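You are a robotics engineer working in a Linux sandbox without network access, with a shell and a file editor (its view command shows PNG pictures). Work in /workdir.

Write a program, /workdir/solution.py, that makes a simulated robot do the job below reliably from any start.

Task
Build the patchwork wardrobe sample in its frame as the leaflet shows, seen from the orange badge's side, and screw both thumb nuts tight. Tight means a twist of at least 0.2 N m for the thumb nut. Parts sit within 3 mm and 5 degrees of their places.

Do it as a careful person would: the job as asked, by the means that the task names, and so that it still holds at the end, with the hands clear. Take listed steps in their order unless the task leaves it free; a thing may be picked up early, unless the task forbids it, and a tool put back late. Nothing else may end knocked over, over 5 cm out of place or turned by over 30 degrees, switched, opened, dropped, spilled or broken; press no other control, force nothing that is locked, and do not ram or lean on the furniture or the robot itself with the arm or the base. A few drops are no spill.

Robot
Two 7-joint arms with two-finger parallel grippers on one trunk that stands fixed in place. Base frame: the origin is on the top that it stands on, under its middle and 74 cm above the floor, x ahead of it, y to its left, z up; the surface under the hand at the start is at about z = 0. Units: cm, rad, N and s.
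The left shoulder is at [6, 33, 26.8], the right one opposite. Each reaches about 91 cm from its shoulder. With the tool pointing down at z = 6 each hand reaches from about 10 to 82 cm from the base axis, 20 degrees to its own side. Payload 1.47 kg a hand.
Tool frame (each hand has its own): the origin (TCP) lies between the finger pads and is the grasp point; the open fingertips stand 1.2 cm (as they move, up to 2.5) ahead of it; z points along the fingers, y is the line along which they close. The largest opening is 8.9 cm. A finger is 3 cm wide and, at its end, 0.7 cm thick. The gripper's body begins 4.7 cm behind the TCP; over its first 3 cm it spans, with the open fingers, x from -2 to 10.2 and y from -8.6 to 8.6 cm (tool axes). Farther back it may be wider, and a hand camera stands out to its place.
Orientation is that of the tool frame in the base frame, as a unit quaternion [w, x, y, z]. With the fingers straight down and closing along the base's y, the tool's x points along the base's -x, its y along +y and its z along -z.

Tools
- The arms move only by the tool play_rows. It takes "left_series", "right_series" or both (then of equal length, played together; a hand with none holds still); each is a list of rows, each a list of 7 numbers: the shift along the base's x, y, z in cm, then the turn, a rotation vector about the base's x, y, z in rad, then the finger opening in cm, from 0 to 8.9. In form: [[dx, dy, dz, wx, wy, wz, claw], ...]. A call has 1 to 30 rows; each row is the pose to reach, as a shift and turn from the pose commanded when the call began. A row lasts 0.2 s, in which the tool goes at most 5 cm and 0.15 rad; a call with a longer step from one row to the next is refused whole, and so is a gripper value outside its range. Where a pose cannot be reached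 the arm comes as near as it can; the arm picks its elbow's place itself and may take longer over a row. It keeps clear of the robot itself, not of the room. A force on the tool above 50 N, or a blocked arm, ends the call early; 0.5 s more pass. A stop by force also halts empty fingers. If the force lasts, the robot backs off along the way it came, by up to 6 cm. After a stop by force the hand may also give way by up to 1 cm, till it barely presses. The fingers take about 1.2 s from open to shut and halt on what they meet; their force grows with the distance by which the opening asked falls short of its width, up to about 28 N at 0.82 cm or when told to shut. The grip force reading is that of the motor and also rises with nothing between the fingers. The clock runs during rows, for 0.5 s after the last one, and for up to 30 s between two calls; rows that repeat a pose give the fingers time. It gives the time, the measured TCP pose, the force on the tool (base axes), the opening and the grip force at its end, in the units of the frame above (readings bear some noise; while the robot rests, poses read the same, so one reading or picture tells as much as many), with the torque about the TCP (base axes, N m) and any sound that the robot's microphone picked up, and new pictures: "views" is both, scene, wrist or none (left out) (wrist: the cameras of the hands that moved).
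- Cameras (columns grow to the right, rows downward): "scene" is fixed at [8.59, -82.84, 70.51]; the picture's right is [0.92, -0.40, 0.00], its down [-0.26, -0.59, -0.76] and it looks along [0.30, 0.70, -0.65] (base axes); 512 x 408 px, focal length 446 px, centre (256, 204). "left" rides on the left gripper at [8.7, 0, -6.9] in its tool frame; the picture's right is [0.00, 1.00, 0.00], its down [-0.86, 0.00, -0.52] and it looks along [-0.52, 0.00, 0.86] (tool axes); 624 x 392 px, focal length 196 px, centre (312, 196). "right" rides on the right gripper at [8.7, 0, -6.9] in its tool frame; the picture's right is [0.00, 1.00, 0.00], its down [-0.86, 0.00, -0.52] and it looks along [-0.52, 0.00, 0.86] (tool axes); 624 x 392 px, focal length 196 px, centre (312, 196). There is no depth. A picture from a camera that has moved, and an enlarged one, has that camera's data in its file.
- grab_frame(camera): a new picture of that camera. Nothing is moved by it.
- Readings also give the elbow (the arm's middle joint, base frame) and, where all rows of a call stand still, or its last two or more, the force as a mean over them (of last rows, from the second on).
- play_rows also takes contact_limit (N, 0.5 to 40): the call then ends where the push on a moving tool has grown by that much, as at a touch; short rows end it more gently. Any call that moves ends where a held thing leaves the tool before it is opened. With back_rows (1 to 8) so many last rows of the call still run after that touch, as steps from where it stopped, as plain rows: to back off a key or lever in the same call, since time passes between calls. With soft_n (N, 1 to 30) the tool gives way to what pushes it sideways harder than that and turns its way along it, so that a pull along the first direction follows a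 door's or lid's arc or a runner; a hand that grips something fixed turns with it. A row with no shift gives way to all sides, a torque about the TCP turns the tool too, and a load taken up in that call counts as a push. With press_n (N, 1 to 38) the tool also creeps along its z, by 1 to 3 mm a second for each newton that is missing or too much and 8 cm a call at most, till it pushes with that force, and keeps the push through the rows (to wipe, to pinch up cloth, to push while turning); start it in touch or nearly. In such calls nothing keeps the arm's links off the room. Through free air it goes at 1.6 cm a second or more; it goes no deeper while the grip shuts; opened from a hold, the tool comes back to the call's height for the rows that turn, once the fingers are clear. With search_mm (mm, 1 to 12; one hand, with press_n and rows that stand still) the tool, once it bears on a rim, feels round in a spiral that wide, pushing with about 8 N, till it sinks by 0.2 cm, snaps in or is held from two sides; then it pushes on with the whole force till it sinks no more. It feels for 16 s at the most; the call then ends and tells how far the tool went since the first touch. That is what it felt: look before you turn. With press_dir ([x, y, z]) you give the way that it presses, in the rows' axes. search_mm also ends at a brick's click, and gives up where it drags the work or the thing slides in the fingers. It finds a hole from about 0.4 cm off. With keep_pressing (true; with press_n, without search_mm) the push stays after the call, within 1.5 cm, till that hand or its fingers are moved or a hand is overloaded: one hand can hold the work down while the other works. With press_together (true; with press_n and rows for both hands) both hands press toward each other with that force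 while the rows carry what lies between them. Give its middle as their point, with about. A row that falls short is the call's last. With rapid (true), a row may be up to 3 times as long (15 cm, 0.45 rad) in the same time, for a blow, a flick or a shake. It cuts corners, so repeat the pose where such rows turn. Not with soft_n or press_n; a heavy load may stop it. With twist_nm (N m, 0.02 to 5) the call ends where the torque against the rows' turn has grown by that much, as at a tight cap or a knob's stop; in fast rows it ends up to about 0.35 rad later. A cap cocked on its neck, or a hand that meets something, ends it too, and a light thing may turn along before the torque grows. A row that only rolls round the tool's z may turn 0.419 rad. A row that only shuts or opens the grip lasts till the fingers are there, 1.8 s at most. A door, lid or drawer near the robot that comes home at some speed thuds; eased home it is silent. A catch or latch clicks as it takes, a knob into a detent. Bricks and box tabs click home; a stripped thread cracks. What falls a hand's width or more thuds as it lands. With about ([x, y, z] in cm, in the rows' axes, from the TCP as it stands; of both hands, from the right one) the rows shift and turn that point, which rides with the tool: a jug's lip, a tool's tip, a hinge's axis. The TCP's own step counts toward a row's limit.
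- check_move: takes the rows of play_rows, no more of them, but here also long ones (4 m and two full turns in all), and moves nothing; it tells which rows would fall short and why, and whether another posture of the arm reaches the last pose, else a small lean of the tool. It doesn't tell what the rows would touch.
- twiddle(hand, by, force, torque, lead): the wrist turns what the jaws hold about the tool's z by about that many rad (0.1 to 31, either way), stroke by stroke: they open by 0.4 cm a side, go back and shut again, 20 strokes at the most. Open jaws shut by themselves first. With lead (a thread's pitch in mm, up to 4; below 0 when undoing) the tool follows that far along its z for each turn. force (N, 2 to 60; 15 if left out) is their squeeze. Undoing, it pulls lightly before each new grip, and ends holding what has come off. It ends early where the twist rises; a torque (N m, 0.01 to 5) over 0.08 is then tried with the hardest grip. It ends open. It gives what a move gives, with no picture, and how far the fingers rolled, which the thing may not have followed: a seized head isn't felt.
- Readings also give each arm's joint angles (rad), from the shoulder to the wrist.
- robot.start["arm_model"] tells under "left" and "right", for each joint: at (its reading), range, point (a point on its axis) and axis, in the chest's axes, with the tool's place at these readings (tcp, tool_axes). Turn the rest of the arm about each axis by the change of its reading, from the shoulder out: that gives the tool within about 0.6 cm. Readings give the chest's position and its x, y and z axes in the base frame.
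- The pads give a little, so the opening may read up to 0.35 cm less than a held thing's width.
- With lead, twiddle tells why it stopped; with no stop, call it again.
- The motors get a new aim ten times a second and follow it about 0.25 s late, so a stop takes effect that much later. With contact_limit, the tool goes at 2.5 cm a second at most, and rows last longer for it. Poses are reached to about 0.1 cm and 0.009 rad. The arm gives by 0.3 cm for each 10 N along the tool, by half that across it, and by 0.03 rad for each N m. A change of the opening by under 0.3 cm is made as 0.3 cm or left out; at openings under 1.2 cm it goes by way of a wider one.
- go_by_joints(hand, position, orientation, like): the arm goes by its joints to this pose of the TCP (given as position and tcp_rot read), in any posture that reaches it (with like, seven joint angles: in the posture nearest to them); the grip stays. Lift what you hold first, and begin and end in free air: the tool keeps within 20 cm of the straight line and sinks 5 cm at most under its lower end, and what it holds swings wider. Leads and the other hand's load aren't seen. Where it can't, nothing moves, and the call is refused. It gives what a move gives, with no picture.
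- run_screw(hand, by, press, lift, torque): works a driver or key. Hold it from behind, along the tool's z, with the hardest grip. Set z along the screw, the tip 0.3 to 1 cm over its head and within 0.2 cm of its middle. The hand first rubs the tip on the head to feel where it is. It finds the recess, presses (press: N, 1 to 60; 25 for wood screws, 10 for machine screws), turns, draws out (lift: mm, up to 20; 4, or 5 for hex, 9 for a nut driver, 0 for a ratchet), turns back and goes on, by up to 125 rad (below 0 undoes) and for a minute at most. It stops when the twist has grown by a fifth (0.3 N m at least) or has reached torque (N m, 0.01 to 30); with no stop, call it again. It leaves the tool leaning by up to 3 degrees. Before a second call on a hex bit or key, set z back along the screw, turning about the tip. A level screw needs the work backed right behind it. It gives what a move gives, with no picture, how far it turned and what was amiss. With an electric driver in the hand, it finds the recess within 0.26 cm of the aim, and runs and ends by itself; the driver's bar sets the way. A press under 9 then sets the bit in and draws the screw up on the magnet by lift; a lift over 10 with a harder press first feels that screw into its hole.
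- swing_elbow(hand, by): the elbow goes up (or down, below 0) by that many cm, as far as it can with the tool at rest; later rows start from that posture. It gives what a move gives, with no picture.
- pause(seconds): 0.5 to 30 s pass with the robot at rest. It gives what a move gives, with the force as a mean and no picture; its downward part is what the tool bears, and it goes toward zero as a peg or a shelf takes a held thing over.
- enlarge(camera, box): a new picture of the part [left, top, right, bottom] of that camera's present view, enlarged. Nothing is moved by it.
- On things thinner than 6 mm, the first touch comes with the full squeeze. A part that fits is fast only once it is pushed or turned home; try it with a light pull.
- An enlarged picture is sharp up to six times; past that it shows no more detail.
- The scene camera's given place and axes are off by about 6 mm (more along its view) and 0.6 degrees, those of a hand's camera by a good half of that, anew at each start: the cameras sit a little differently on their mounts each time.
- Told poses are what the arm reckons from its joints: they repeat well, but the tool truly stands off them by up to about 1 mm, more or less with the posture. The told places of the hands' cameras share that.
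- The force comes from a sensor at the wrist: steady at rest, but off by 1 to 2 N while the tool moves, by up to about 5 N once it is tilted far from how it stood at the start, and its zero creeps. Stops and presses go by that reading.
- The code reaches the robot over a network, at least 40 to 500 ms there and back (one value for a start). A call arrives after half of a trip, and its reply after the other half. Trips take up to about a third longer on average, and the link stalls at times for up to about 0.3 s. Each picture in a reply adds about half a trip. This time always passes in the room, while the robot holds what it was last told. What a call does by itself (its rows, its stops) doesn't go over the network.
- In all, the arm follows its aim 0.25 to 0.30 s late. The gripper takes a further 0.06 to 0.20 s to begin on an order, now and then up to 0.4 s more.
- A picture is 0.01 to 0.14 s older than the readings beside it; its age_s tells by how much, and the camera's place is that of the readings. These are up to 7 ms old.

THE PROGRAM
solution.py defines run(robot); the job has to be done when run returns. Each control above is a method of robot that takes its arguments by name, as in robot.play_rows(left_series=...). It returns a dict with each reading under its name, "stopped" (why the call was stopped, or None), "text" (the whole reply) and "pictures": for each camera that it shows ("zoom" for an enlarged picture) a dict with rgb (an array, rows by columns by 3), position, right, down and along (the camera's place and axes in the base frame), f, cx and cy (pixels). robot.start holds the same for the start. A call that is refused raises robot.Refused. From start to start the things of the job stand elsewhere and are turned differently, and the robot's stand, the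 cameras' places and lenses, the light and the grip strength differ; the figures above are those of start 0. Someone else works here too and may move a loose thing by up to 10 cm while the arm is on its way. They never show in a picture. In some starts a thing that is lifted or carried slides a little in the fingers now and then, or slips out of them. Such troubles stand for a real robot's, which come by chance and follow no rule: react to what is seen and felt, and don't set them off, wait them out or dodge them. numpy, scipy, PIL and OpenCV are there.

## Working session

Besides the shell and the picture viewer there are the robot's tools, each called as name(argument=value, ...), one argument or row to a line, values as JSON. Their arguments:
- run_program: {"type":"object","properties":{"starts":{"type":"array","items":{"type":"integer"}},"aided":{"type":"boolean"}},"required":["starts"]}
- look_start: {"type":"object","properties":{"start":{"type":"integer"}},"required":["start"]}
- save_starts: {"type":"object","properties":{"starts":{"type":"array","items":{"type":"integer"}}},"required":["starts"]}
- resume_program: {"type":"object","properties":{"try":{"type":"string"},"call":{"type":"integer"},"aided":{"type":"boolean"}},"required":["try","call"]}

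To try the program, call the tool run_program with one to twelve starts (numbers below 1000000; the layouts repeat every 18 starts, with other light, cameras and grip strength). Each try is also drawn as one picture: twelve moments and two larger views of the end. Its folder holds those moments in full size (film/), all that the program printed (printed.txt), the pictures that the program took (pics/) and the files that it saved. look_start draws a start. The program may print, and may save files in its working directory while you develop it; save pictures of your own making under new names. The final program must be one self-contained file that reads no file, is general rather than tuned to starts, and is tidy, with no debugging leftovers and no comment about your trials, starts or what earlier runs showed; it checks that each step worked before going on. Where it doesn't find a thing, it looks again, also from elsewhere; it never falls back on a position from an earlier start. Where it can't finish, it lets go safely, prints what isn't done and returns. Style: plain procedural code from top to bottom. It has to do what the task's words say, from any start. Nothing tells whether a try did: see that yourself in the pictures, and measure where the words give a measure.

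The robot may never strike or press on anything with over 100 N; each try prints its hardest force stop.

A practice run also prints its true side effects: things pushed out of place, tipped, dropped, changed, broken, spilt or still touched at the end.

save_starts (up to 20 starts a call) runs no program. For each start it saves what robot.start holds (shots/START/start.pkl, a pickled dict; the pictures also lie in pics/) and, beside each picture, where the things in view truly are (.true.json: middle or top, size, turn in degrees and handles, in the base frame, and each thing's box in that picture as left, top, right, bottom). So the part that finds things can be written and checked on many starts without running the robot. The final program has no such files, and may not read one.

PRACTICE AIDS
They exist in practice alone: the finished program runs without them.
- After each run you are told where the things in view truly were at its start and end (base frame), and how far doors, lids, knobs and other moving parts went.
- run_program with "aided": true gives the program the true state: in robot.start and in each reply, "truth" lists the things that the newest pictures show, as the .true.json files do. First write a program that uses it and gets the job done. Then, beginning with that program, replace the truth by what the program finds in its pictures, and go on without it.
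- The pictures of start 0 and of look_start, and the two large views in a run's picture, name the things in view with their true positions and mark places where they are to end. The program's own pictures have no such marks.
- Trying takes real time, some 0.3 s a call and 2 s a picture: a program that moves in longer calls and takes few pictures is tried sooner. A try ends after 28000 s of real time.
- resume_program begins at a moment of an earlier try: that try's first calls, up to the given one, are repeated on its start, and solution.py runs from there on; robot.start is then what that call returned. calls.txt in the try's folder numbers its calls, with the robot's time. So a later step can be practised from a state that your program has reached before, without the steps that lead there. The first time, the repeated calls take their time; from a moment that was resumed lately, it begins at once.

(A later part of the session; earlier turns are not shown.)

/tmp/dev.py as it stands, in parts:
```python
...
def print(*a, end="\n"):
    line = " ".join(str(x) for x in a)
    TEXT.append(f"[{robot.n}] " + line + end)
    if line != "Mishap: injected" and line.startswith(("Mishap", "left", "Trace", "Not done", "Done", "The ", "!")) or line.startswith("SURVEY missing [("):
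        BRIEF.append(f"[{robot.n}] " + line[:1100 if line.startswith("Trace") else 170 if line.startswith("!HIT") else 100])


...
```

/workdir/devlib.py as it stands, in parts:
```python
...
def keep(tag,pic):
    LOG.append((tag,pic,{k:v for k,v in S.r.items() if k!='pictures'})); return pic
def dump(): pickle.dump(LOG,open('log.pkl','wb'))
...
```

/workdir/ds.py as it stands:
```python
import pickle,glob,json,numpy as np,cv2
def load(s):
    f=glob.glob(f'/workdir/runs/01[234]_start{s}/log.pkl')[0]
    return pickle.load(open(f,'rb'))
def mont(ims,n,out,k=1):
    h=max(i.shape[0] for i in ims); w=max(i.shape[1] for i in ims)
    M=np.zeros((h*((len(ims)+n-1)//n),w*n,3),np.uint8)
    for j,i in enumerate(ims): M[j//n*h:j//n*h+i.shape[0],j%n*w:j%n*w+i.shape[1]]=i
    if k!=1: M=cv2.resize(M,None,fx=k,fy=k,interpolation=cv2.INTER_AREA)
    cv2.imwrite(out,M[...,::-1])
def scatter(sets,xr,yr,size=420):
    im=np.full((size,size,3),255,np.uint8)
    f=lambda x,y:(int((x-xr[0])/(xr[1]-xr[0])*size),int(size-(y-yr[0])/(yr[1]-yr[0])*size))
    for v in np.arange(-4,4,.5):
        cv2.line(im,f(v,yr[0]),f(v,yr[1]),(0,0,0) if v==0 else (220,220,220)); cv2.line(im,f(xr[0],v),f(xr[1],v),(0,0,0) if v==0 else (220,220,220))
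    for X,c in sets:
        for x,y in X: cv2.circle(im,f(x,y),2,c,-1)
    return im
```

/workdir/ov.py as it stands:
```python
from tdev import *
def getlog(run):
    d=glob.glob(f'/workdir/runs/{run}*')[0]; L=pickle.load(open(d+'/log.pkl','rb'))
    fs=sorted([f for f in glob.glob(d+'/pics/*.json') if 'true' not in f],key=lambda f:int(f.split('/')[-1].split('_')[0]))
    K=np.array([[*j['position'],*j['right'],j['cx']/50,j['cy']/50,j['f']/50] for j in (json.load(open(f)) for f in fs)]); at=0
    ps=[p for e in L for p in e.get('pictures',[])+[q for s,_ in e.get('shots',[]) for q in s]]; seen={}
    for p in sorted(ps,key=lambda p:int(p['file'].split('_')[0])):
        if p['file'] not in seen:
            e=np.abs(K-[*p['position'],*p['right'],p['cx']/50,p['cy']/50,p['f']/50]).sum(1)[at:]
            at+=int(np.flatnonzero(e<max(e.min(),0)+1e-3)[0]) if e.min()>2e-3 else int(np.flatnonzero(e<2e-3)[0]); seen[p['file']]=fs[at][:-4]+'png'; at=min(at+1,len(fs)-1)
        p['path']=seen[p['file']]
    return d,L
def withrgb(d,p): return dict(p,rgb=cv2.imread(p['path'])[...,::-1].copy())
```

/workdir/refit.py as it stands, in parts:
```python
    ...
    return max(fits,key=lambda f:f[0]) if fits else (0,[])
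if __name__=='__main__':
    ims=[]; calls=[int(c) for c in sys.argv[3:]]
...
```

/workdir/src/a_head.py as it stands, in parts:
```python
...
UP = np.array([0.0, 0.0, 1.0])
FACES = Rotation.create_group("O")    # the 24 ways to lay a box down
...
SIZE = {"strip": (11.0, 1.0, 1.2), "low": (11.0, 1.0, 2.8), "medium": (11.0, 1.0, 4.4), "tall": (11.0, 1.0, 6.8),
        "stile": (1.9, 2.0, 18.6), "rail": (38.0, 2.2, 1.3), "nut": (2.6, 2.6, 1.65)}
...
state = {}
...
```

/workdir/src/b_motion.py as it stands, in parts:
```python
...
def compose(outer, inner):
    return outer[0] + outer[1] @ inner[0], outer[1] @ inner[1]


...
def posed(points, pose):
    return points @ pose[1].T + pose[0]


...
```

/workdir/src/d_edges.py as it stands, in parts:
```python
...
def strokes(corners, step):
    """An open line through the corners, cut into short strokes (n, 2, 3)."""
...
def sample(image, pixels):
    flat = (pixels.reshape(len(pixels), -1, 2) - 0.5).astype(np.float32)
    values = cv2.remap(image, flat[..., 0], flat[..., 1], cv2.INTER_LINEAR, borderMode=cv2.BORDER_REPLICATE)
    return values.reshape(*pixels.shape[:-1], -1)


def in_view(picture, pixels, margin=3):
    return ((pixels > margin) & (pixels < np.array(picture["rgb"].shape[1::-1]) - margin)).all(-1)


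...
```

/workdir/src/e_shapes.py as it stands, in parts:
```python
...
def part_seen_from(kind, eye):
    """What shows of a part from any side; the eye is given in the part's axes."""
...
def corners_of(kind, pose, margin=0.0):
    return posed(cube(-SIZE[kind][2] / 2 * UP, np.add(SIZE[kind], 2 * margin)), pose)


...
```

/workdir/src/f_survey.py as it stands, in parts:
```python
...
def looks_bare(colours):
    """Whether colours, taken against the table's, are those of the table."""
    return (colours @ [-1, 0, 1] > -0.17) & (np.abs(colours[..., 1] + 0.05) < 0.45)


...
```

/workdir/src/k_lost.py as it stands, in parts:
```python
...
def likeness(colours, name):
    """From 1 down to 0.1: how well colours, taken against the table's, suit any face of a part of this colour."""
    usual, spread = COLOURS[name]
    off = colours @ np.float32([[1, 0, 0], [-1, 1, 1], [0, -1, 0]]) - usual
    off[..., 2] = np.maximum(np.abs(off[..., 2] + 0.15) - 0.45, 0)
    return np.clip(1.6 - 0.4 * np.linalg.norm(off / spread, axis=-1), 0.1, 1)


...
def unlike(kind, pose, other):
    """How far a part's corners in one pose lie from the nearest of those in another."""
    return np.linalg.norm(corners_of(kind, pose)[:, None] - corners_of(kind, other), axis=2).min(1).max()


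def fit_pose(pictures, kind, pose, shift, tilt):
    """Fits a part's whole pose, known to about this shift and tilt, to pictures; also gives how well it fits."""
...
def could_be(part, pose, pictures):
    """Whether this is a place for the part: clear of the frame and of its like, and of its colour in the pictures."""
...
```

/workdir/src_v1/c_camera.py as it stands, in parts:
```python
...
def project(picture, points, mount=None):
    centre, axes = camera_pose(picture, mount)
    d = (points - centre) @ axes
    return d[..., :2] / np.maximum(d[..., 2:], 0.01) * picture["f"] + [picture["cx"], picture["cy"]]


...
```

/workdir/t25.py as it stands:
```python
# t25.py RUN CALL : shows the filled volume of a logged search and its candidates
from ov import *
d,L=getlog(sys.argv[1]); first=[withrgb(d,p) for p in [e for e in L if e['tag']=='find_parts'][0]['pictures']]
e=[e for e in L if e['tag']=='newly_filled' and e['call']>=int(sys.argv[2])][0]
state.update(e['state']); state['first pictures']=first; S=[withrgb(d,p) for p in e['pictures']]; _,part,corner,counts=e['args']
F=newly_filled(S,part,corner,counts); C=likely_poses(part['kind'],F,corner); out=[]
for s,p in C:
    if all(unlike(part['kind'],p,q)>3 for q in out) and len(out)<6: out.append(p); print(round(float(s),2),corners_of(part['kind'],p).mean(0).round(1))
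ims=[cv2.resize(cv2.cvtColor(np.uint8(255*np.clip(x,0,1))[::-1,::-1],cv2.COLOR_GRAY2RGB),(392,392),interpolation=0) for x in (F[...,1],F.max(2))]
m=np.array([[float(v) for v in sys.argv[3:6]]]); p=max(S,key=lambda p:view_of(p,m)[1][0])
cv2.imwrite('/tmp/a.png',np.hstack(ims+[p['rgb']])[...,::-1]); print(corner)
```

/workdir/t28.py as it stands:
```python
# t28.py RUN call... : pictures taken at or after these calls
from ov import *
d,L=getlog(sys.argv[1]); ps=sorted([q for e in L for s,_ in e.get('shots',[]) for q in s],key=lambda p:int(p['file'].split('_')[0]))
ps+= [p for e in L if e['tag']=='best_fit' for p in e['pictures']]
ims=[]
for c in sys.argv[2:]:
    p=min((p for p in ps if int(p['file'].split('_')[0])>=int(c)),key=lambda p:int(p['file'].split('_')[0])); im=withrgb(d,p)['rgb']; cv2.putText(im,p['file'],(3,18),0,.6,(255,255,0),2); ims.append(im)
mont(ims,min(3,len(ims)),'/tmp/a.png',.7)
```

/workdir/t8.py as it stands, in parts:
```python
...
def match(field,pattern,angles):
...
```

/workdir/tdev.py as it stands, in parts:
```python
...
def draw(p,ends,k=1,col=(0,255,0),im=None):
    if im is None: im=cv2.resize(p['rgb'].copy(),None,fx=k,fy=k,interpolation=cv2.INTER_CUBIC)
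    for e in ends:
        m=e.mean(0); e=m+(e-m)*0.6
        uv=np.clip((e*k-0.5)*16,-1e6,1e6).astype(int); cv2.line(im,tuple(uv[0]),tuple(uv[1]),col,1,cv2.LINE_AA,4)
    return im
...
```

View /tmp/a.png

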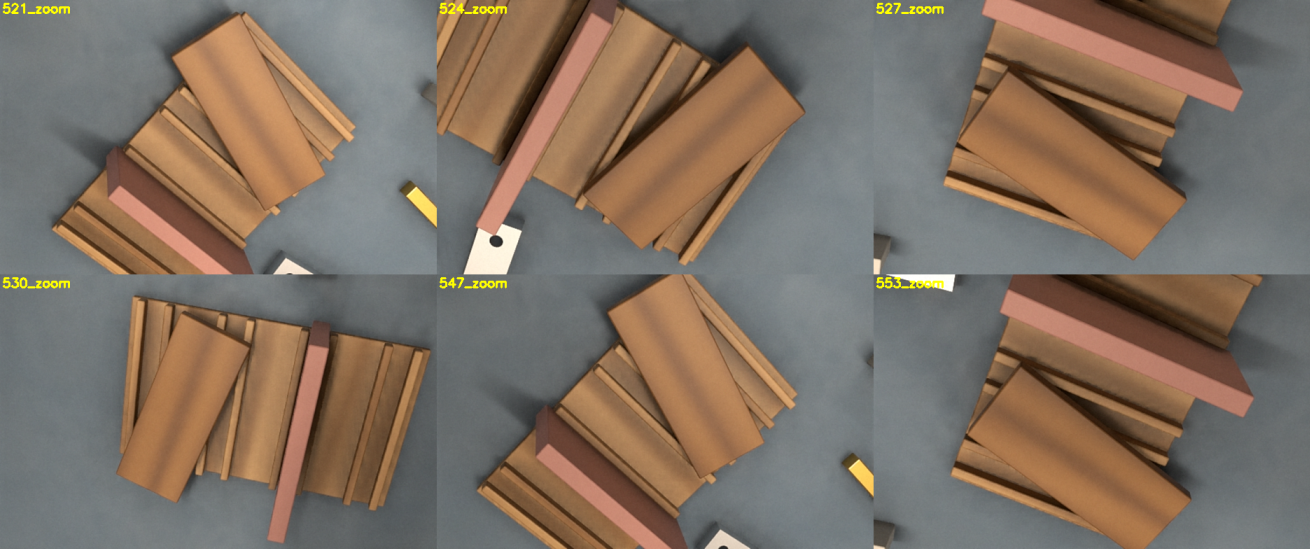

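```bash
cd /workdir; cat tdev.py; cat > t29.py <<'E'
# dataset of logged best_fit calls -> /workdir/fits.pkl (index only)
from ov import *
import re
out=[]
for d in sorted(glob.glob('/workdir/runs/0[23]*')):
    r=d.split('/')[-1]
    if int(r[:3])<22 or not os.path.exists(d+'/log.pkl') or not os.path.exists(d+'/dev.txt'): continue
    for l in open(d+'/dev.txt'):
        m=re.match(r'\[(\d+)\] ! SEARCH (\w+) (\[.*?\]) (\[.*?\]) ([\d.]+)',l)
        if m: out.append((r,int(m[1]),m[2],m[3],m[4],float(m[5])))
pickle.dump(out,open('fits.pkl','wb'))
print(len(out))
for o in out:
    if o[5]<0.62 and not (o[0]=='034_start133' and o[1]>700): print(*o)
E
sed -i '1a import os' t29.py; python3 t29.py | awk '{$1=$1};1' | cut -c1-100 | head -90; nproc
```

```text
import sys,time,glob,numpy as np
np.set_printoptions(suppress=True,linewidth=200)
from ds import *
for f in sorted(glob.glob('/workdir/src/[a-w]_*.py')): exec(compile(open(f).read(),f,'exec'))
def draw(p,ends,k=1,col=(0,255,0),im=None):
    if im is None: im=cv2.resize(p['rgb'].copy(),None,fx=k,fy=k,interpolation=cv2.INTER_CUBIC)
    for e in ends:
        m=e.mean(0); e=m+(e-m)*0.6
        uv=np.clip((e*k-0.5)*16,-1e6,1e6).astype(int); cv2.line(im,tuple(uv[0]),tuple(uv[1]),col,1,cv2.LINE_AA,4)
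    return im
def truth(s):
    T={}
    for f in glob.glob(f'/workdir/shots/{s%18}/pics/*.true.json'):
        for t in json.load(open(f))['things']: T[(t['name'],*t['centre'])]=t
    return list(T.values())
303
022_start57 383 strip [ 12. -13.3 6.7] [-0.91 0.41 -0.02] 0.31
022_start57 395 strip [34.6 22.5 0.3] [0.01 0.27 0.96] 0.6
024_start63 555 strip [32.2 -0.4 5.3] [0.01 0.39 0.92] 0.37
024_start63 565 strip [31.2 -3. 0.7] [-0. -0. 1.] 0.48
024_start63 575 strip [31.1 -1.5 0.6] [ 0. -0. 1.] 0.32
025_start63 556 strip [11.5 1.8 5.5] [-1. -0. -0.] 0.22
025_start63 931 strip [ 8.3 -7.4 0.4] [ 0.01 -0.9 -0.43] 0.4
025_start63 942 strip [ 7.2 -1.7 5.5] [-1. -0. 0.] 0.4
025_start63 1227 strip [ 7.2 -1.6 5.5] [-1. -0. 0.] 0.39
025_start63 1237 strip [ 7. -3. 1.4] [-0.28 0.2 0.94] 0.43
026_start72 188 stile [26.9 -4.4 1.1] [-0. -1. 0.] 0.45
026_start72 201 stile [25.5 -6.4 1. ] [-1. 0. 0.] 0.34
026_start73 180 stile [42.1 41.3 10.1] [-0. -0. 1.] 0.56
026_start73 194 stile [42.1 41.3 10.2] [-0. -0. 1.] 0.61
026_start73 207 stile [40.9 43.7 10.1] [0. 0. 1.] 0.28
026_start76 195 stile [ 45.6 -47.5 10.1] [-0. 0.01 1. ] 0.25
026_start76 339 rail [38.2 -6.1 2.8] [ 0.09 -0.1 -0.99] 0.45
026_start76 352 rail [37.9 -5.1 3. ] [-0.01 -1. 0.02] 0.6
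026_start76 366 rail [ 38.5 -11.2 1.1] [-0. -1. -0.] 0.44
026_start78 180 stile [ 45.6 -38.8 10.2] [ 0. -0. 1.] 0.3
026_start78 193 stile [ 48.6 -36.3 10.1] [-0.01 0. 1. ] 0.33
026_start78 206 stile [ 46. -38.6 10.1] [0. 0.01 1. ] 0.29
027_start85 270 nut [24.3 17.3 0.8] [-0. 0. -1.] 0.57
027_start85 385 nut [36.4 15.8 2.6] [ 0.05 -0.03 -1. ] 0.52
027_start85 564 nut [27. 11.8 0.9] [ 0. -0. -1.] 0.56
027_start89 301 nut [22.3 -1. 0.9] [ 0. 0. -1.] 0.59
027_start89 483 nut [12.9 3.1 0.9] [-0. -0. -1.] 0.59
027_start89 942 nut [13.7 -0.6 0.7] [-0.17 0.05 0.98] 0.42
027_start89 1117 nut [14.1 -0.9 1.2] [ 0.86 -0.14 0.48] 0.5
028_start90 269 stile [21.6 -4.4 1.1] [ 1. -0. 0.] 0.61
028_start90 411 stile [21.1 -4.3 1.2] [ 1. -0. -0.] 0.47
028_start90 424 stile [19. -5.1 1. ] [-1. -0. 0.01] 0.49
028_start90 437 stile [19.1 -5.1 1.3] [-0.85 0.52 0.07] 0.49
028_start90 519 stile [19.7 -0.6 1. ] [ 1. -0. -0.] 0.49
028_start90 532 stile [19.7 -0.8 1.6] [ 0.86 0.5 -0.07] 0.52
028_start90 545 stile [18.8 -1. 1.2] [1. 0. 0.] 0.38
028_start90 786 stile [ 34.8 -12.4 2.4] [ 1. -0.08 0.02] 0.49
028_start90 800 stile [ 34.9 -13.8 1.1] [-1. 0. 0.] 0.33
028_start91 180 stile [41.4 30.8 2.8] [ 0.01 0.99 -0.11] 0.44
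028_start91 194 stile [41.4 30.8 2.6] [ 0.99 0. -0.15] 0.49
028_start91 207 stile [41.7 32.6 1. ] [ 1. -0. -0.] 0.32
028_start91 294 stile [ 24.4 -47.8 10. ] [-0. 0.01 1. ] 0.25
028_start91 502 stile [35.7 -7.3 9.3] [ 0.01 0. -1. ] 0.4
028_start91 516 stile [31.5 0.3 10.1] [0. 0. 1.] 0.51
028_start91 604 stile [31.6 0.6 10. ] [ 0. -0. 1.] 0.46
028_start91 618 stile [36.1 -9. 10.1] [-0. -0. 1.] 0.3
028_start96 182 stile [ 42.6 -49.7 10.1] [ 0. -0.01 1. ] 0.27
028_start96 198 stile [ 6.5 -22.5 8.5] [ 0.08 -0.56 0.83] 0.17
028_start96 215 stile [ 5.8 -21.6 7.7] [-0.03 -0.69 0.72] 0.16
028_start96 232 stile [ 6.1 -23. 5.5] [-0.16 -0.7 0.7 ] 0.14
028_start96 319 stile [34.9 37.2 10.2] [-0. -0. 1.] 0.57
028_start96 333 stile [32.1 38. 10.1] [ 0. -0. 1.] 0.24
028_start96 488 stile [41.1 2.3 10.1] [ 0.01 -0. 1. ] 0.36
028_start96 501 stile [45.2 1.3 9.3] [ 0. -0. -1.] 0.24
028_start96 518 stile [ 6.3 -23.2 7.6] [-0.07 0.56 0.82] 0.17
028_start96 532 stile [36.3 36.3 10.1] [-0. -0. 1.] 0.21
028_start96 548 stile [ 7.2 -22.3 8.5] [-0.36 -0.45 0.81] 0.19
028_start96 680 stile [45. 1.9 9.3] [ 0. -0. -1.] 0.26
028_start96 693 stile [41. 2.5 10.1] [-0. 0.01 1. ] 0.33
028_start96 705 stile [36.2 36.3 10.1] [0. 0. 1.] 0.21
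028_start96 718 stile [36.5 37.7 9.3] [-0. 0.01 -1. ] 0.17
028_start96 800 stile [45.3 1.3 9.3] [-0. 0. -1.] 0.23
028_start96 813 stile [44.9 0.2 9.3] [ 0. 0. -1.] 0.24
028_start96 826 stile [41. 2.4 10.1] [ 0. -0. 1.] 0.35
028_start96 842 stile [ 6.1 -23.4 7.2] [-0.46 0.39 -0.8 ] 0.16
028_start96 856 stile [36.2 36.3 10.1] [0. 0. 1.] 0.21
028_start96 872 stile [ 6.3 -22.7 6.1] [-0.7 0.04 0.71] 0.13
028_start96 1002 stile [45.2 1.4 9.3] [-0. 0. -1.] 0.23
028_start96 1015 stile [41.1 2.3 10.1] [-0.01 0. 1. ] 0.35
028_start96 1028 stile [45.2 2.2 9.3] [ 0. -0. -1.] 0.2
028_start96 1040 stile [36.2 36.3 10.1] [ 0. -0. 1.] 0.22
028_start96 1171 stile [45. 1.9 9.3] [ 0.01 -0.01 -1. ] 0.24
028_start96 1184 stile [41. 2.8 10.1] [ 0. -0. 1.] 0.32
028_start96 1196 stile [36.2 36.3 10.1] [ 0. -0. 1.] 0.21
028_start96 1209 stile [36.2 37. 10.1] [0. 0. 1.] 0.19
028_start96 1339 stile [44.9 1.1 9.3] [ 0.01 -0. -1. ] 0.25
028_start96 1352 stile [41.1 2.6 9.3] [ 0. -0.01 -1. ] 0.3
028_start96 1368 stile [ 7.3 -21.7 9.3] [ 0.2 -0.55 0.81] 0.18
028_start96 1382 stile [36.3 36.3 10.1] [-0. 0. 1.] 0.21
028_start96 1511 stile [44.6 2.2 10.1] [-0.01 -0. 1. ] 0.25
028_start96 1524 stile [41.1 2.6 9.3] [-0. -0.01 -1. ] 0.3
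028_start96 1537 stile [36.2 36.3 10.1] [ 0. -0. 1.] 0.22
028_start96 1667 stile [44.7 2.1 9.3] [ 0.01 0. -1. ] 0.25
028_start96 1680 stile [41. 2.7 10.1] [ 0. -0. 1.] 0.31
028_start96 1692 stile [35.6 35.8 10.1] [-0. 0. 1.] 0.21
028_start99 186 stile [40.1 13.1 1.4] [-0.6 -0.8 -0. ] 0.52
028_start99 670 stile [39. 14.9 1.3] [-1. -0.04 0.06] 0.59
032_start108 428 tall [36. 32.9 2.8] [-0.02 -0.26 0.96] 0.28
032_start108 441 tall [41.5 25.7 3.4] [-0. -0. 1.] 0.12
2
```

```bash
cd /workdir; cat > proto.py <<'E'
from ov import *
def random_turns(chance, count, tilt):
    return (Rotation.from_rotvec(chance.normal(size=(count, 3)) * [tilt, tilt, 0])
            * Rotation.from_rotvec(chance.uniform(-np.pi, np.pi, (count, 1)) * UP) * FACES[chance.integers(24, size=count)])

def climb(rate, middles, turns, size, steps, chance, keep):
    scores = rate(middles, turns)
    for step in steps:
        best = np.argsort(-scores)[:keep(step)]
        middles, turns, scores = middles[best], turns[best], scores[best]
        moved = middles + step * chance.normal(size=middles.shape) * 0.6
        turned = turns * Rotation.from_rotvec(step * chance.normal(size=middles.shape) / (np.roll(size, 1) + np.roll(size, 2)) * 2)
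        tried = rate(moved, turned)
        better = tried > scores
        middles[better], scores = moved[better], np.maximum(tried, scores)
        turns = Rotation.from_quat(np.where(better[:, None], turned.as_quat(), turns.as_quat()))
    return middles, turns, scores

def edge_maps(picture, colour, blur):
    colours = cv2.GaussianBlur(np.log(picture["rgb"].astype(np.float32) + 10), (0, 0), 1.0)
    doubled = ((cv2.Scharr(colours, -1, 1, 0) + 1j * cv2.Scharr(colours, -1, 0, 1)) ** 2).sum(2)
    doubled /= cv2.dilate(np.abs(doubled), np.ones((5, 5))) + EPS
    maps = np.float32(np.dstack([doubled.real, doubled.imag, np.abs(doubled)]))
    maps = cv2.GaussianBlur(maps, (0, 0), blur) * (0.9 * blur)
    maps /= np.maximum(maps[..., 2:], 1)
    like = cv2.GaussianBlur(np.float32(likeness(colours - state["table"][picture["hand"]], colour) * ~looks_bare(colours - state["table"][picture["hand"]])), (0, 0), blur)
    return np.dstack([maps, like])
EPS=1.0; WI=0.5; WC=0.5
def edge_guesses(pictures, kind, colour, middle, N=20000):
    size, chance = np.array(SIZE[kind]), np.random.default_rng(0)
    ends, sides = [], []
    for axis in np.eye(3):
        for one, other in product((-1, 1), repeat=2):
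            side = one * np.roll(axis, 1) + other * np.roll(axis, 2)
            line = strokes([(side - axis) * size / 2, (side + axis) * size / 2], max(size) / 4.9)
            ends.append(line); sides += [side] * len(line)
    ends, sides = np.concatenate(ends), np.array(sides)
    inside = np.stack(np.meshgrid(*(np.linspace(-0.3 * s, 0.3 * s, 3) if s > 2.5 else [0] for s in size)), -1).reshape(-1, 3)
    points = np.concatenate([ends[:, 0], ends[:, 1], inside]); n = len(ends)
    def rate(middles, turns):
        axes = turns.as_matrix(); spots = np.float32(middles[:, None] + points @ axes.transpose(0, 2, 1)); score = 0
        for picture, field in zip(pictures, fields):
            eye = ((picture["position"] - middles)[:, None] @ axes)
            shown = (eye * sides > size / 2).any(2)
            pixels = project(picture, spots)
            along = (pixels[:, n:2 * n] - pixels[:, :n]) @ [1, 1j]
            wanted = -(along / (np.abs(along) + 1e-6)) ** 2
            mid = (pixels[:, :n] + pixels[:, n:2 * n]) / 2
            v = sample(field, np.concatenate([mid, pixels[:, 2 * n:]], 1))
            edge = ((v[:, :n, 0] * wanted.real + v[:, :n, 1] * wanted.imag) * shown * in_view(picture, mid)).sum(1) / shown.sum(1)
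            score += edge - WI * (min(size[1:].max(),2.8) > 2.5) * v[:, n:, 2].mean(1) + WC * v[:, n:, 3].mean(1)
        lowest = middles[:, 2] - np.abs(axes[:, 2]) @ size / 2
        return score / len(pictures) - 0.1 * (np.maximum(-lowest, 0) + np.maximum(lowest - 1.7, 0))
    turns = random_turns(chance, N, 0.25)
    middles = middle + chance.normal(size=(N, 3)) * 2.5
    middles[:, 2] = np.abs(turns.as_matrix()[:, 2]) @ size / 2 + chance.uniform(0, 1.7, N)
    scale = np.median([p["f"] / np.linalg.norm(p["position"] - middle) for p in pictures])
    for blur, steps in ((0.45, np.geomspace(0.9, 0.35, 25)), (0.22, np.geomspace(0.35, 0.15, 25)), (0.1, np.geomspace(0.15, 0.04, 30))):
        fields = [edge_maps(p, colour, blur * scale) for p in pictures]
        middles, turns, scores = climb(rate, middles, turns, size, steps, chance, lambda step: int(300 + 3000 * step ** 2))
    found = []
    for i in np.argsort(-scores):
        pose = compose((middles[i], turns[i].as_matrix()), (size[2] / 2 * UP, np.eye(3)))
        if all(unlike(kind, pose, other) > 0.6 for _, other in found):
            found.append((scores[i], pose))
    return found

LOGS={}
def load(r,call):
    if r not in LOGS: LOGS.clear(); LOGS[r]=getlog(r)
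    d,L=LOGS[r]; e=[e for e in L if e['tag']=='best_fit' and e['call']==call][0]
    state.update(e['state']); P=[withrgb(d,p) for p in e['pictures']]; _,kind,G=e['args']
    return P,kind,G,state['lost'][0]['colour']
if __name__=='__main__':
  for a in sys.argv[1:]:
    r,cs=a.split(':')
    for c in cs.split(','):
        P,kind,G,colour=load(r,int(c)); t=time.time()
        F=edge_guesses(P,kind,colour,corners_of(kind,G[0]).mean(0)); print(r,c,kind,colour,round(time.time()-t,1),'s')
        for s,p in F[:3]:
            pose,share=fit_pose(P,kind,p,0.3,0.08); print('   ',round(float(s),2),corners_of(kind,pose).mean(0).round(1),pose[1][2].round(2),round(share,2))
E
python3 proto.py 034_start133:530,543,556,569,582,596,609; python3 t29.py | grep "^032\|^034_start1[24]" | cut -c1-90
```

```text
034_start133 530 medium brown 2.8 s
    1.14 [ 26.  -41.4   2.1] [ 0.   -1.   -0.01] 0.93
    1.09 [ 26.  -41.4   2.1] [ 0.   -1.   -0.01] 0.92
    1.07 [ 26.  -41.4   2.1] [ 0.   -1.   -0.01] 0.92
034_start133 543 medium brown 2.8 s
    1.11 [ 26.  -41.4   2.1] [0.   1.   0.01] 0.92
    1.04 [ 26.  -41.4   2.1] [0.   1.   0.01] 0.92
    1.03 [ 26.  -41.4   2.1] [0.   1.   0.01] 0.93
034_start133 556 medium brown 2.6 s
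    1.13 [ 26.  -41.4   2. ] [0.01 1.   0.01] 0.93
    1.08 [ 26.  -41.4   2. ] [-0.01  1.   -0.02] 0.94
    1.07 [ 26.  -41.4   2. ] [-0.01  1.   -0.02] 0.94
034_start133 569 medium brown 2.5 s
    1.13 [ 26.  -41.4   2.1] [-0.01 -1.    0.01] 0.93
    1.07 [ 26.  -41.4   2.1] [0.01 1.   0.01] 0.93
    1.07 [ 26.  -41.4   2.1] [-0.   -1.    0.02] 0.94
034_start133 582 medium brown 3.1 s
    1.03 [ 26.  -41.4   2. ] [-0.01  1.   -0.03] 0.9
    0.99 [ 26.  -41.4   2. ] [-0.01 -1.    0.02] 0.93
    0.98 [ 26.  -41.4   2. ] [ 0.01 -1.   -0.03] 0.91
034_start133 596 medium brown 2.7 s
    1.12 [ 26.  -41.4   2.1] [ 0.   -1.   -0.01] 0.92
    1.09 [ 26.  -41.4   2.1] [0.   1.   0.02] 0.91
    1.06 [ 26.  -41.4   2.1] [0. 1. 0.] 0.92
034_start133 609 medium brown 3.0 s
    1.14 [ 26.  -41.4   2. ] [0.   1.   0.01] 0.93
    1.1 [ 26.  -41.4   2. ] [0.01 1.   0.01] 0.93
    1.09 [ 26.  -41.4   2. ] [-0.  1. -0.] 0.91
032_start108 428 tall [36.  32.9  2.8] [-0.02 -0.26  0.96] 0.28
032_start108 441 tall [41.5 25.7  3.4] [-0. -0.  1.] 0.12
032_start108 454 tall [35.9 31.1  5.5] [-1. -0.  0.] 0.19
032_start108 467 tall [37.3 33.7  5. ] [ 0.97  0.21 -0.15] 0.22
032_start108 481 tall [36.  33.   5.6] [-0.02  0.   -1.  ] 0.25
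032_start108 494 tall [36.3 32.8  2.8] [ 0.02 -0.18 -0.98] 0.25
032_start108 508 tall [36.3 30.7  5.5] [-1.  0. -0.] 0.24
032_start108 704 tall [43.8 28.6  7.7] [ 0.99  0.13 -0.02] 0.12
032_start108 716 tall [23.5 53.1  2.8] [-0.11 -0.03  0.99] 0.27
032_start108 729 tall [41.8 28.9  3.4] [-0. -0. -1.] 0.21
032_start108 742 tall [42.4 29.6  5.5] [-1. -0.  0.] 0.14
032_start108 1445 medium [ 30.1 -26.    0.4] [0.01 0.06 1.  ] 0.38
032_start108 1458 medium [ 29.5 -25.8   2.9] [-0.08  0.19  0.98] 0.25
032_start108 1471 medium [ 30.2 -26.    0.4] [-0.    0.04 -1.  ] 0.38
032_start108 1484 medium [ 30.2 -26.    0.4] [ 0.01 -0.04 -1.  ] 0.38
032_start108 1497 medium [ 30.2 -29.5   6.4] [-1.   -0.03 -0.06] 0.24
032_start108 1510 medium [ 31.1 -27.1   6.4] [0.87 0.26 0.42] 0.24
032_start108 1523 medium [ 31.2 -27.2   6.4] [-0.97  0.23 -0.01] 0.23
032_start108 1920 tall [ 29.2 -28.5   3.4] [ 0. -0.  1.] 0.17
032_start108 1933 tall [ 35.4 -27.6   0.5] [-0.  1. -0.] 0.15
032_start108 1956 tall [ 25.7 -27.6   5.9] [ 0.04 -0.28  0.96] 0.24
032_start108 1969 tall [ 27.9 -28.8   3.4] [-0.  0. -1.] 0.19
034_start126 958 nut [45.3 18.7  1.3] [ 1.  0. -0.] 0.35
034_start126 970 nut [38.6 43.5  0.8] [ 0.  0. -1.] 0.0
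034_start126 983 nut [43.8 19.2 -0.4] [ 0.91  0.29 -0.3 ] 0.3
034_start126 997 nut [45.3 -5.3  0.5] [ 0.   -1.   -0.02] 0.5
034_start126 1011 nut [45.3 -4.8  0.4] [ 0.   -1.   -0.04] 0.36
034_start126 1026 nut [45.3 11.5  0.7] [-0.    1.   -0.02] 0.43
```

```bash
cd /workdir; sed -i 's/for s,p in F\[:3\]:/for s,p in F[:1]:/; s/print(r,c,kind,colour,round(time.time()-t,1),.s.)/print(r[4:],c,kind,colour,end=" ")/' proto.py; python3 proto.py 032_start108:428,441,454,467,481,494,508,704,716,729,1445,1458,1471,1497,1510,1920,1933,1956,1969 024_start63:555,565,575 025_start63:556,931,942,1227,1237 026_start76:339,352,366 028_start90:269,411,424,519,786,800 028_start91:180,194,207 028_start99:186,670 026_start72:188,201 2>&1 | cut -c1-120; grep "SEARCH" runs/032_start108/dev.txt | awk '$NF>0.6' | cut -c1-80
```

```text
start108 428 tall dark     0.83 [33.7 33.2  2.1] [ 0.    0.97 -0.26] 0.62
start108 441 tall dark     0.9 [41.3 26.7  1.9] [-0.01  1.   -0.01] 0.67
start108 454 tall dark     0.85 [33.7 33.1  2.2] [-0.   -0.97  0.26] 0.63
start108 467 tall dark     0.8 [33.7 33.2  2.2] [ 0.01 -0.96  0.27] 0.68
start108 481 tall dark     0.84 [33.7 33.2  2.2] [ 0.    0.97 -0.26] 0.61
start108 494 tall dark     0.85 [33.7 33.2  2.1] [ 0.    0.97 -0.26] 0.61
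start108 508 tall dark     0.82 [33.7 33.2  2.2] [-0.01 -0.97 -0.26] 0.68
start108 704 tall dark     0.97 [41.5 26.7  2. ] [-0.01  1.   -0.  ] 0.88
start108 716 tall dark     0.28 [23.1 53.5  4.6] [ 0.11 -0.17  0.98] 0.29
start108 729 tall dark     0.98 [41.6 26.7  2. ] [ 0.01 -1.   -0.  ] 0.84
start108 1445 medium brown     0.96 [ 32.  -26.    2.3] [ 0.   -0.99  0.16] 0.74
start108 1458 medium brown     0.94 [ 32.  -26.    2.2] [-0.   -0.99  0.14] 0.72
start108 1471 medium brown     0.94 [ 32.  -26.    2.2] [-0.    1.   -0.09] 0.77
start108 1497 medium brown     0.86 [ 31.9 -25.9   1.6] [ 0.04 -0.99 -0.11] 0.69
start108 1510 medium brown     0.91 [ 31.9 -26.    1.9] [0.   1.   0.05] 0.77
start108 1920 tall white     1.2 [ 27.7 -28.1   2.5] [-0.   -0.97  0.23] 0.97
start108 1933 tall white     1.01 [ 27.7 -28.1   2.5] [ 0.   -0.97 -0.23] 0.96
start108 1956 tall white     1.16 [ 27.7 -28.1   2.5] [ 0.01 -0.97 -0.22] 0.8
start108 1969 tall white     1.19 [ 27.7 -28.    2.5] [-0.   -0.97  0.24] 0.98
start63 555 strip brass     0.73 [29.8 -1.3  5.9] [-0.73  0.19  0.66] 0.46
start63 565 strip brass     0.8 [30.4 -0.9  0.9] [0.03 0.96 0.27] 0.62
start63 575 strip brass     0.81 [33.2 -0.3  2.3] [0.02 0.96 0.29] 0.51
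start63 556 strip brass     1.13 [11.7 -1.4  0.5] [-0.02  1.   -0.05] 0.77
start63 931 strip brass     1.14 [ 8.5 -7.4  0.5] [-0.02 -1.   -0.04] 0.77
start63 942 strip brass     0.9 [ 7.2 -3.4  1.5] [-0.19  0.22 -0.96] 0.6
start63 1227 strip brass     0.91 [ 6.9 -3.4  0.6] [-0.03  0.2  -0.98] 0.68
start63 1237 strip brass     1.06 [ 8.3 -7.5  0.5] [-0.01 -1.    0.05] 0.73
start76 339 rail metal     0.81 [40.8 -3.2  3.8] [-0.05 -0.04  1.  ] 0.48
start76 352 rail metal     0.83 [40.8 -7.6  1.8] [-0.01  0.13  0.99] 0.48
start76 366 rail metal     0.8 [41.  -6.1  3. ] [-0.    0.32  0.95] 0.71
start90 269 stile metal     1.05 [21.6 -4.4  1.1] [ 1.   -0.01  0.01] 0.6
start90 411 stile metal     0.93 [21.1 -4.4  1.8] [-0.02  1.   -0.08] 0.51
start90 424 stile metal     0.92 [20.3 -4.8  1.8] [-1.    0.01  0.09] 0.47
start90 519 stile metal     0.92 [19.  -1.2  1.9] [ 0.02 -1.   -0.09] 0.41
start90 786 stile metal     0.97 [ 34.6 -11.5   2.4] [ 1.   -0.08  0.02] 0.72
start90 800 stile metal     0.92 [ 34.6 -11.6   2.5] [ 1.    0.07 -0.03] 0.55
start91 180 stile metal     0.97 [41.4 29.9  2.6] [-0.01 -0.98 -0.19] 0.38
start91 194 stile metal     0.97 [41.4 29.8  2.4] [-0.    0.99  0.16] 0.41
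start91 207 stile metal     0.96 [41.4 30.   2.4] [-0.    0.99 -0.16] 0.43
start99 186 stile metal     0.74 [33.6  9.6  1.9] [-0.64  0.77 -0.03] 0.3
start99 670 stile metal     1.03 [39.  15.   1.3] [-1.    0.05 -0.05] 0.48
start72 188 stile metal     0.98 [26.8 -4.5  2.2] [ 0.01  1.   -0.  ] 0.42
start72 201 stile metal     0.95 [26.4 -5.3  2.2] [-0.07  1.   -0.  ] 0.45
[239] ! SEARCH tall [42.1 26.   4.5] [-0.   -0.55  0.83] 0.74
[352] ! SEARCH medium [35.  33.   2.4] [-0.   -0.93  0.37] 0.82
[755] ! SEARCH tall [41.5 26.7  2. ] [-0.   -1.    0.01] 0.76
[874] ! SEARCH tall [31.7 16.   4.7] [-0. -0. -1.] 0.84
[987] ! SEARCH strip [17.2 -3.   0.5] [0. 1. 0.] 0.83
[1102] ! SEARCH strip [26.3 18.6  0.5] [-0.  0. -1.] 0.87
[1217] ! SEARCH strip [ 28.  -10.2   0.5] [-0. -1. -0.] 0.8
[1330] ! SEARCH tall [ 37.6 -26.1   3.3] [ 0.   -0.81  0.58] 0.91
[1603] ! SEARCH tall [ 37.1 -25.9   2.5] [ 0.   -0.97  0.23] 0.87
[1685] ! SEARCH tall [ 37.2 -25.3   2.5] [ 0.    0.97 -0.23] 0.9
[1761] ! SEARCH tall [ 37.4 -29.    2.5] [ 0.    0.97 -0.23] 0.88
[1843] ! SEARCH tall [ 35.5 -28.2   2.6] [ 0.   -0.97 -0.23] 0.79
[1982] ! SEARCH tall [ 27.7 -28.1   2.5] [ 0.   -0.97 -0.24] 0.84
```

```bash
cd /workdir; cat > /tmp/v.py <<'E'
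import sys; sys.path.insert(0,'/workdir')
from proto import *
ims=[]
for r,c in (('032_start108',467),('032_start108',1445),('024_start63',565)):
    P,kind,G,colour=load(r,c)
    F=edge_guesses(P,kind,colour,corners_of(kind,G[0]).mean(0)); pose,share=fit_pose(P,kind,F[0][1],0.3,0.08)
    print(could_be(dict(kind=kind,colour=colour),pose,P),share)
    ims+=[draw(p,project(p,posed(part_seen_from(kind,(p['position']-pose[0])@pose[1]),pose))) for p in P[:3]]
mont(ims,3,'/tmp/a.png',.7)
E
python3 /tmp/v.py
```

```text
  like [0.64 0.45 0.51 0.59] 5.7
True 0.6812227074235808
  like [0.89 0.77 0.81 1.  ] 7.2
True 0.7377777777777778
  like [0.35 0.79 0.52] -1.2
False 0.6165413533834586
```

View /tmp/a.png

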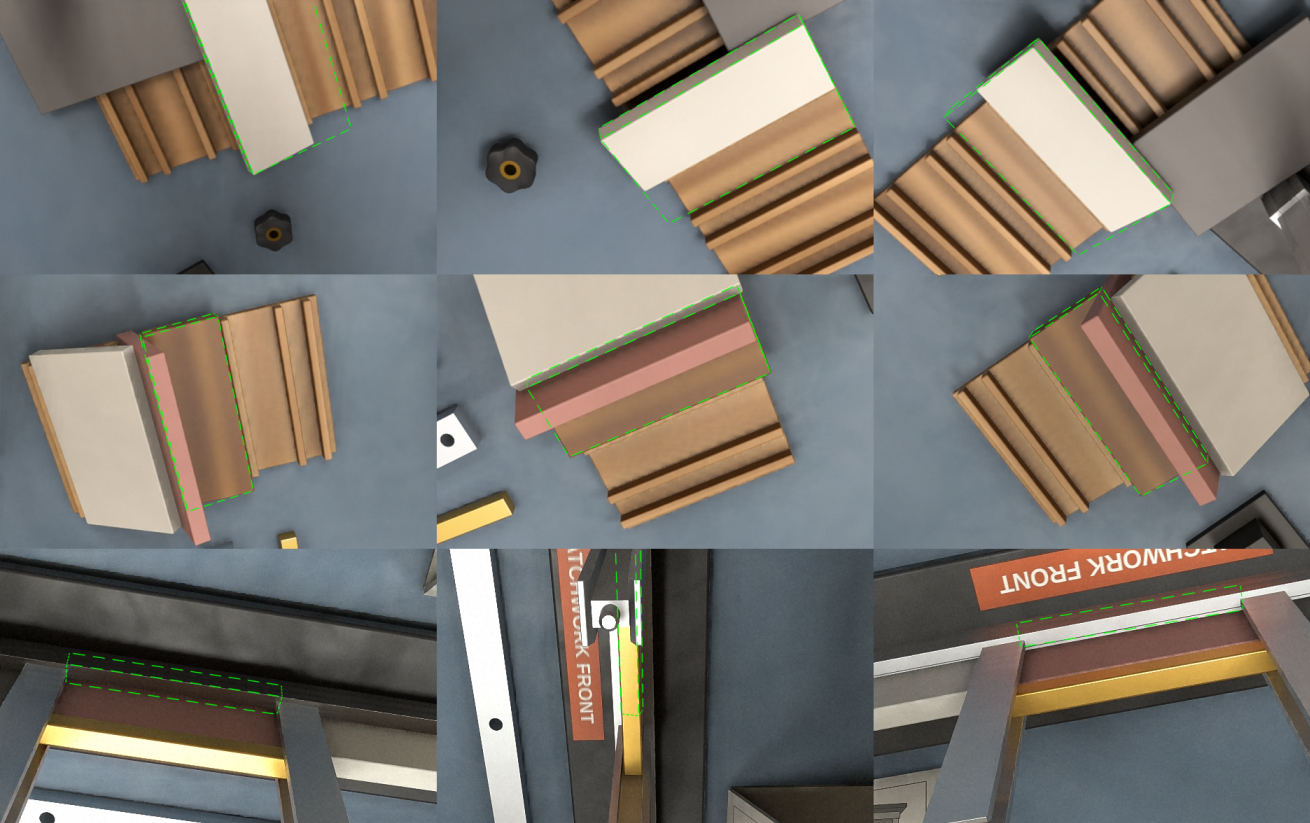

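```bash
cd /workdir; grep -v "ELBOW" runs/034_start126/dev.txt | awk -F'[][]' '$2>=880 && $2<1125' | cut -c1-170; echo; grep -v "ELBOW\|like" runs/034_start135/dev.txt | awk -F'[][]' '$2>=862 && $2<890' | cut -c1-250
```

```text
[880] PLAN ('nut', 'black', 1) left [38.8 43.5  1.6] 0.7 set_in 1648.9
[883] PART nut [-0.13 -0.06  0.01 -0.  ] [1.] table
[885] PART nut [0. 0. 0. 0.] [0.] table
[885] Mishap: the nut is not where it was seen
[946] UNWIND left [-0.216, -0.187, -0.59, 1.651, -0.105, 1.649, 0.096] None
[958] ! SEARCH nut [45.3 18.7  1.3] [ 1.  0. -0.] 0.35
[970] ! SEARCH nut [38.6 43.5  0.8] [ 0.  0. -1.] 0.0
[983] ! SEARCH nut [43.8 19.2 -0.4] [ 0.91  0.29 -0.3 ] 0.3
[997] ! SEARCH nut [45.3 -5.3  0.5] [ 0.   -1.   -0.02] 0.5
[997]   like [0.94 0.97 0.96 0.91] -0.2
[999] UNWIND right [0.696, -0.148, 0.044, 1.649, 0.003, 1.644, -0.003] None
[1011] ! SEARCH nut [45.3 -4.8  0.4] [ 0.   -1.   -0.04] 0.36
[1026] ! SEARCH nut [45.3 11.5  0.7] [-0.    1.   -0.02] 0.43
[1026] The nut was not found again.
[1030] PLAN ('nut', 'black', -1) right [ 26.  -46.5   1.6] 1.3 set_in 1996.9
[1033] PART nut [ 0.16  0.04  0.01 -0.  ] [1.] table
[1035] PART nut [ 0.   -0.02  0.01 -0.  ] [1.] table
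[1037]   down 0.05 [-0.02 -0.01] [-0.3, -0.2, 0.2] None
[1038]   gap 2.48 2.6
[1044] HELD nut [-0.015  0.007  0.    -0.     0.     0.   ] 1.0 1.0
[1045] FRAME [0.31 0.36] 0.58
[1047]   feel 0 0.95 [-0.2, -0.5, 0.7] True
[1053] HELD nut [-0.003 -0.02  -0.005  0.     0.001  0.   ] 1.0 1.0
[1054] FRAME [-0.05 -0.05] 1.0
[1057]   feel 0 0.05 [0.1, 0.0, 0.6] True
[1061]   twiddle None [ 40.51 -13.89  25.26] [']]', 'fingers', 'rolled:', '19.373', 'strokes:', '7']
[1062]   twiddle None [ 40.46 -13.87  25.12] [']]', 'fingers', 'rolled:', '15.708', 'strokes:', '6']
[1063]   twiddle the twist at the wrist rose to the torque asked for [ 40.54 -13.86  25.05] ['e', 'wrist', 'rose', 'to', 'the', 'torque', 'asked', 'for']
[1066] UNWIND right [0.564, -0.155, -0.056, 1.658, -0.007, 1.637, 0.007] None
[1066] Mishap: no part for the next step is at hand

[862]   level [0.2, -0.3, -0.4] None
[863]   down -0.04 [0.01 0.04] [-0.5, 1.9, 2.5] None
[868] CANNOT right [14. 26.  4.] (row 26: the arm would meet the other arm; short by 1.3 cm and 0.017 r
[869] CANNOT right [12. 26.  4.] (row 30: the arm would meet the robot's body; short by 4.4 cm and 0.0 
[870] PLAN ('low', 'dark', 0) left [ 9.2 25.4  2.8] 2.6 put_down 1465.0
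[873] PART low [0.23 0.05 0.   0.02] [1.   0.82] table
[875] PART low [ 0.11  0.03  0.03 -0.  ] [1.   0.78] table
[877]   down 0.03 [ 0.02 -0.04] [0.7, -0.1, 0.5] None
[878]   gap 0.99 1.0
[884] !HIT ['play', 'descend', 'lower_onto_table', 'put_down', 'do_one'] left [41.49, 6.91, 5.88] ft hand): the arm was blocked (forearm on something outside) [15.39, 29.9, 54.9]
[884]   down 2.23 [0.49 1.07] [0.0, -0.9, -0.9] stopped in row 8 (left hand): the arm was blocked (forearm on somethin
[884] Mishap: the way down to the table is blocked
```

```bash
cd /workdir; python3 t28.py 034_start126 881 884 960 963 966 1045; python3 - <<'E'
from ov import *
d,L=getlog('034_start135')
for e in L:
    if 865<e['call']<890:
        r=e['state']['reply']; print(e['call'],e['tag'],r['left_position'],r['left_tcp_rot'],r['left_joint angles'],r['left_elbow'])
print([e['state']['trying'] for e in L if e['tag']=='step' and 880<e['call']<900][:1], [e['state']['failed'] for e in L if e['tag']=='step' and 880<e['call']<900][:1])
E
```

```text
872 measure_part [19.16, 25.87, 11.1] [0.007, 0.956, 0.022, -0.294] [0.319, -0.431, -0.075, 2.827, 0.143, 1.321, 0.23] [-1.01, 35.7, 55.59]
874 measure_part [16.17, 25.97, 6.31] [0.009, 0.955, 0.03, -0.295] [0.335, -0.386, -0.063, 2.972, 0.187, 1.129, 0.216] [0.33, 35.3, 55.9]
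886 step [41.46, 6.97, 29.01] [0.212, 0.672, 0.679, -0.206] [0.061, -0.339, 0.298, 2.314, 0.771, 1.052, 1.571] [0.89, 31.8, 56.08]
888 step [41.47, 6.96, 29.01] [0.212, 0.672, 0.679, -0.206] [0.061, -0.339, 0.298, 2.314, 0.773, 1.051, 1.571] [0.89, 31.8, 56.08]
[None] [[('left', (array([41.        ,  5.83609266,  3.65131824]), array([[ 0.        ,  1.        , -0.        ],
       [ 0.82533561, -0.        , -0.56464247],
       [-0.56464247, -0.        , -0.82533561]])))]]
```

View /tmp/a.png

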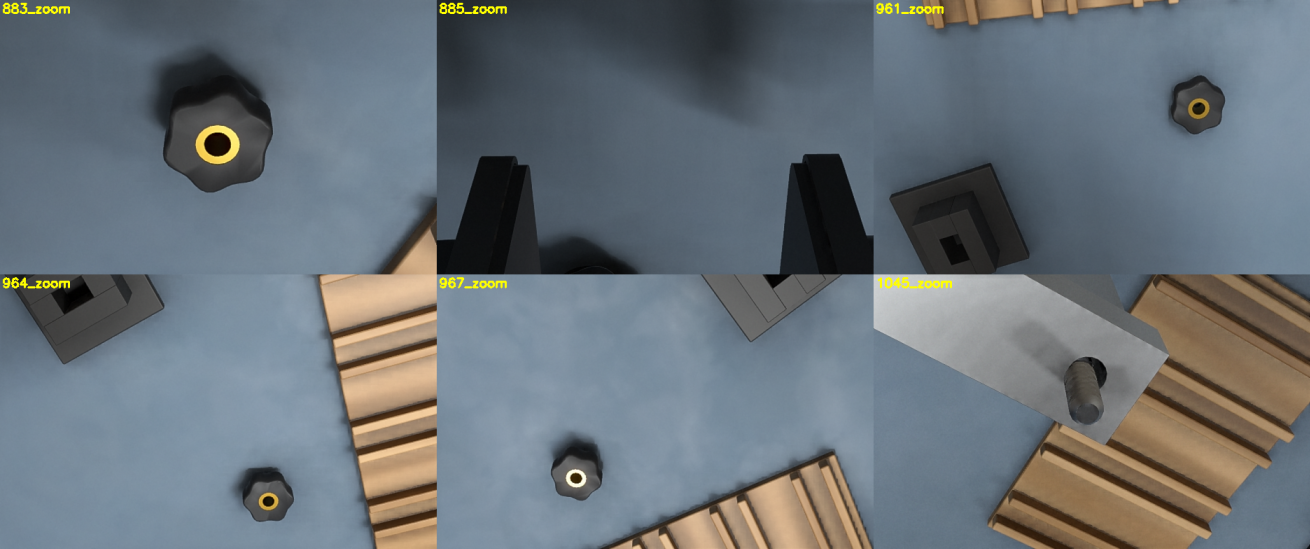

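```bash
cd /workdir; python3 t25.py 034_start126 886 45.3 18.7 0.5
```

```text
0.72 [44.1 18.9  1.6]
0.69 [43.6 21.4  1.6]
[12.75       17.52581787  0.        ]
```

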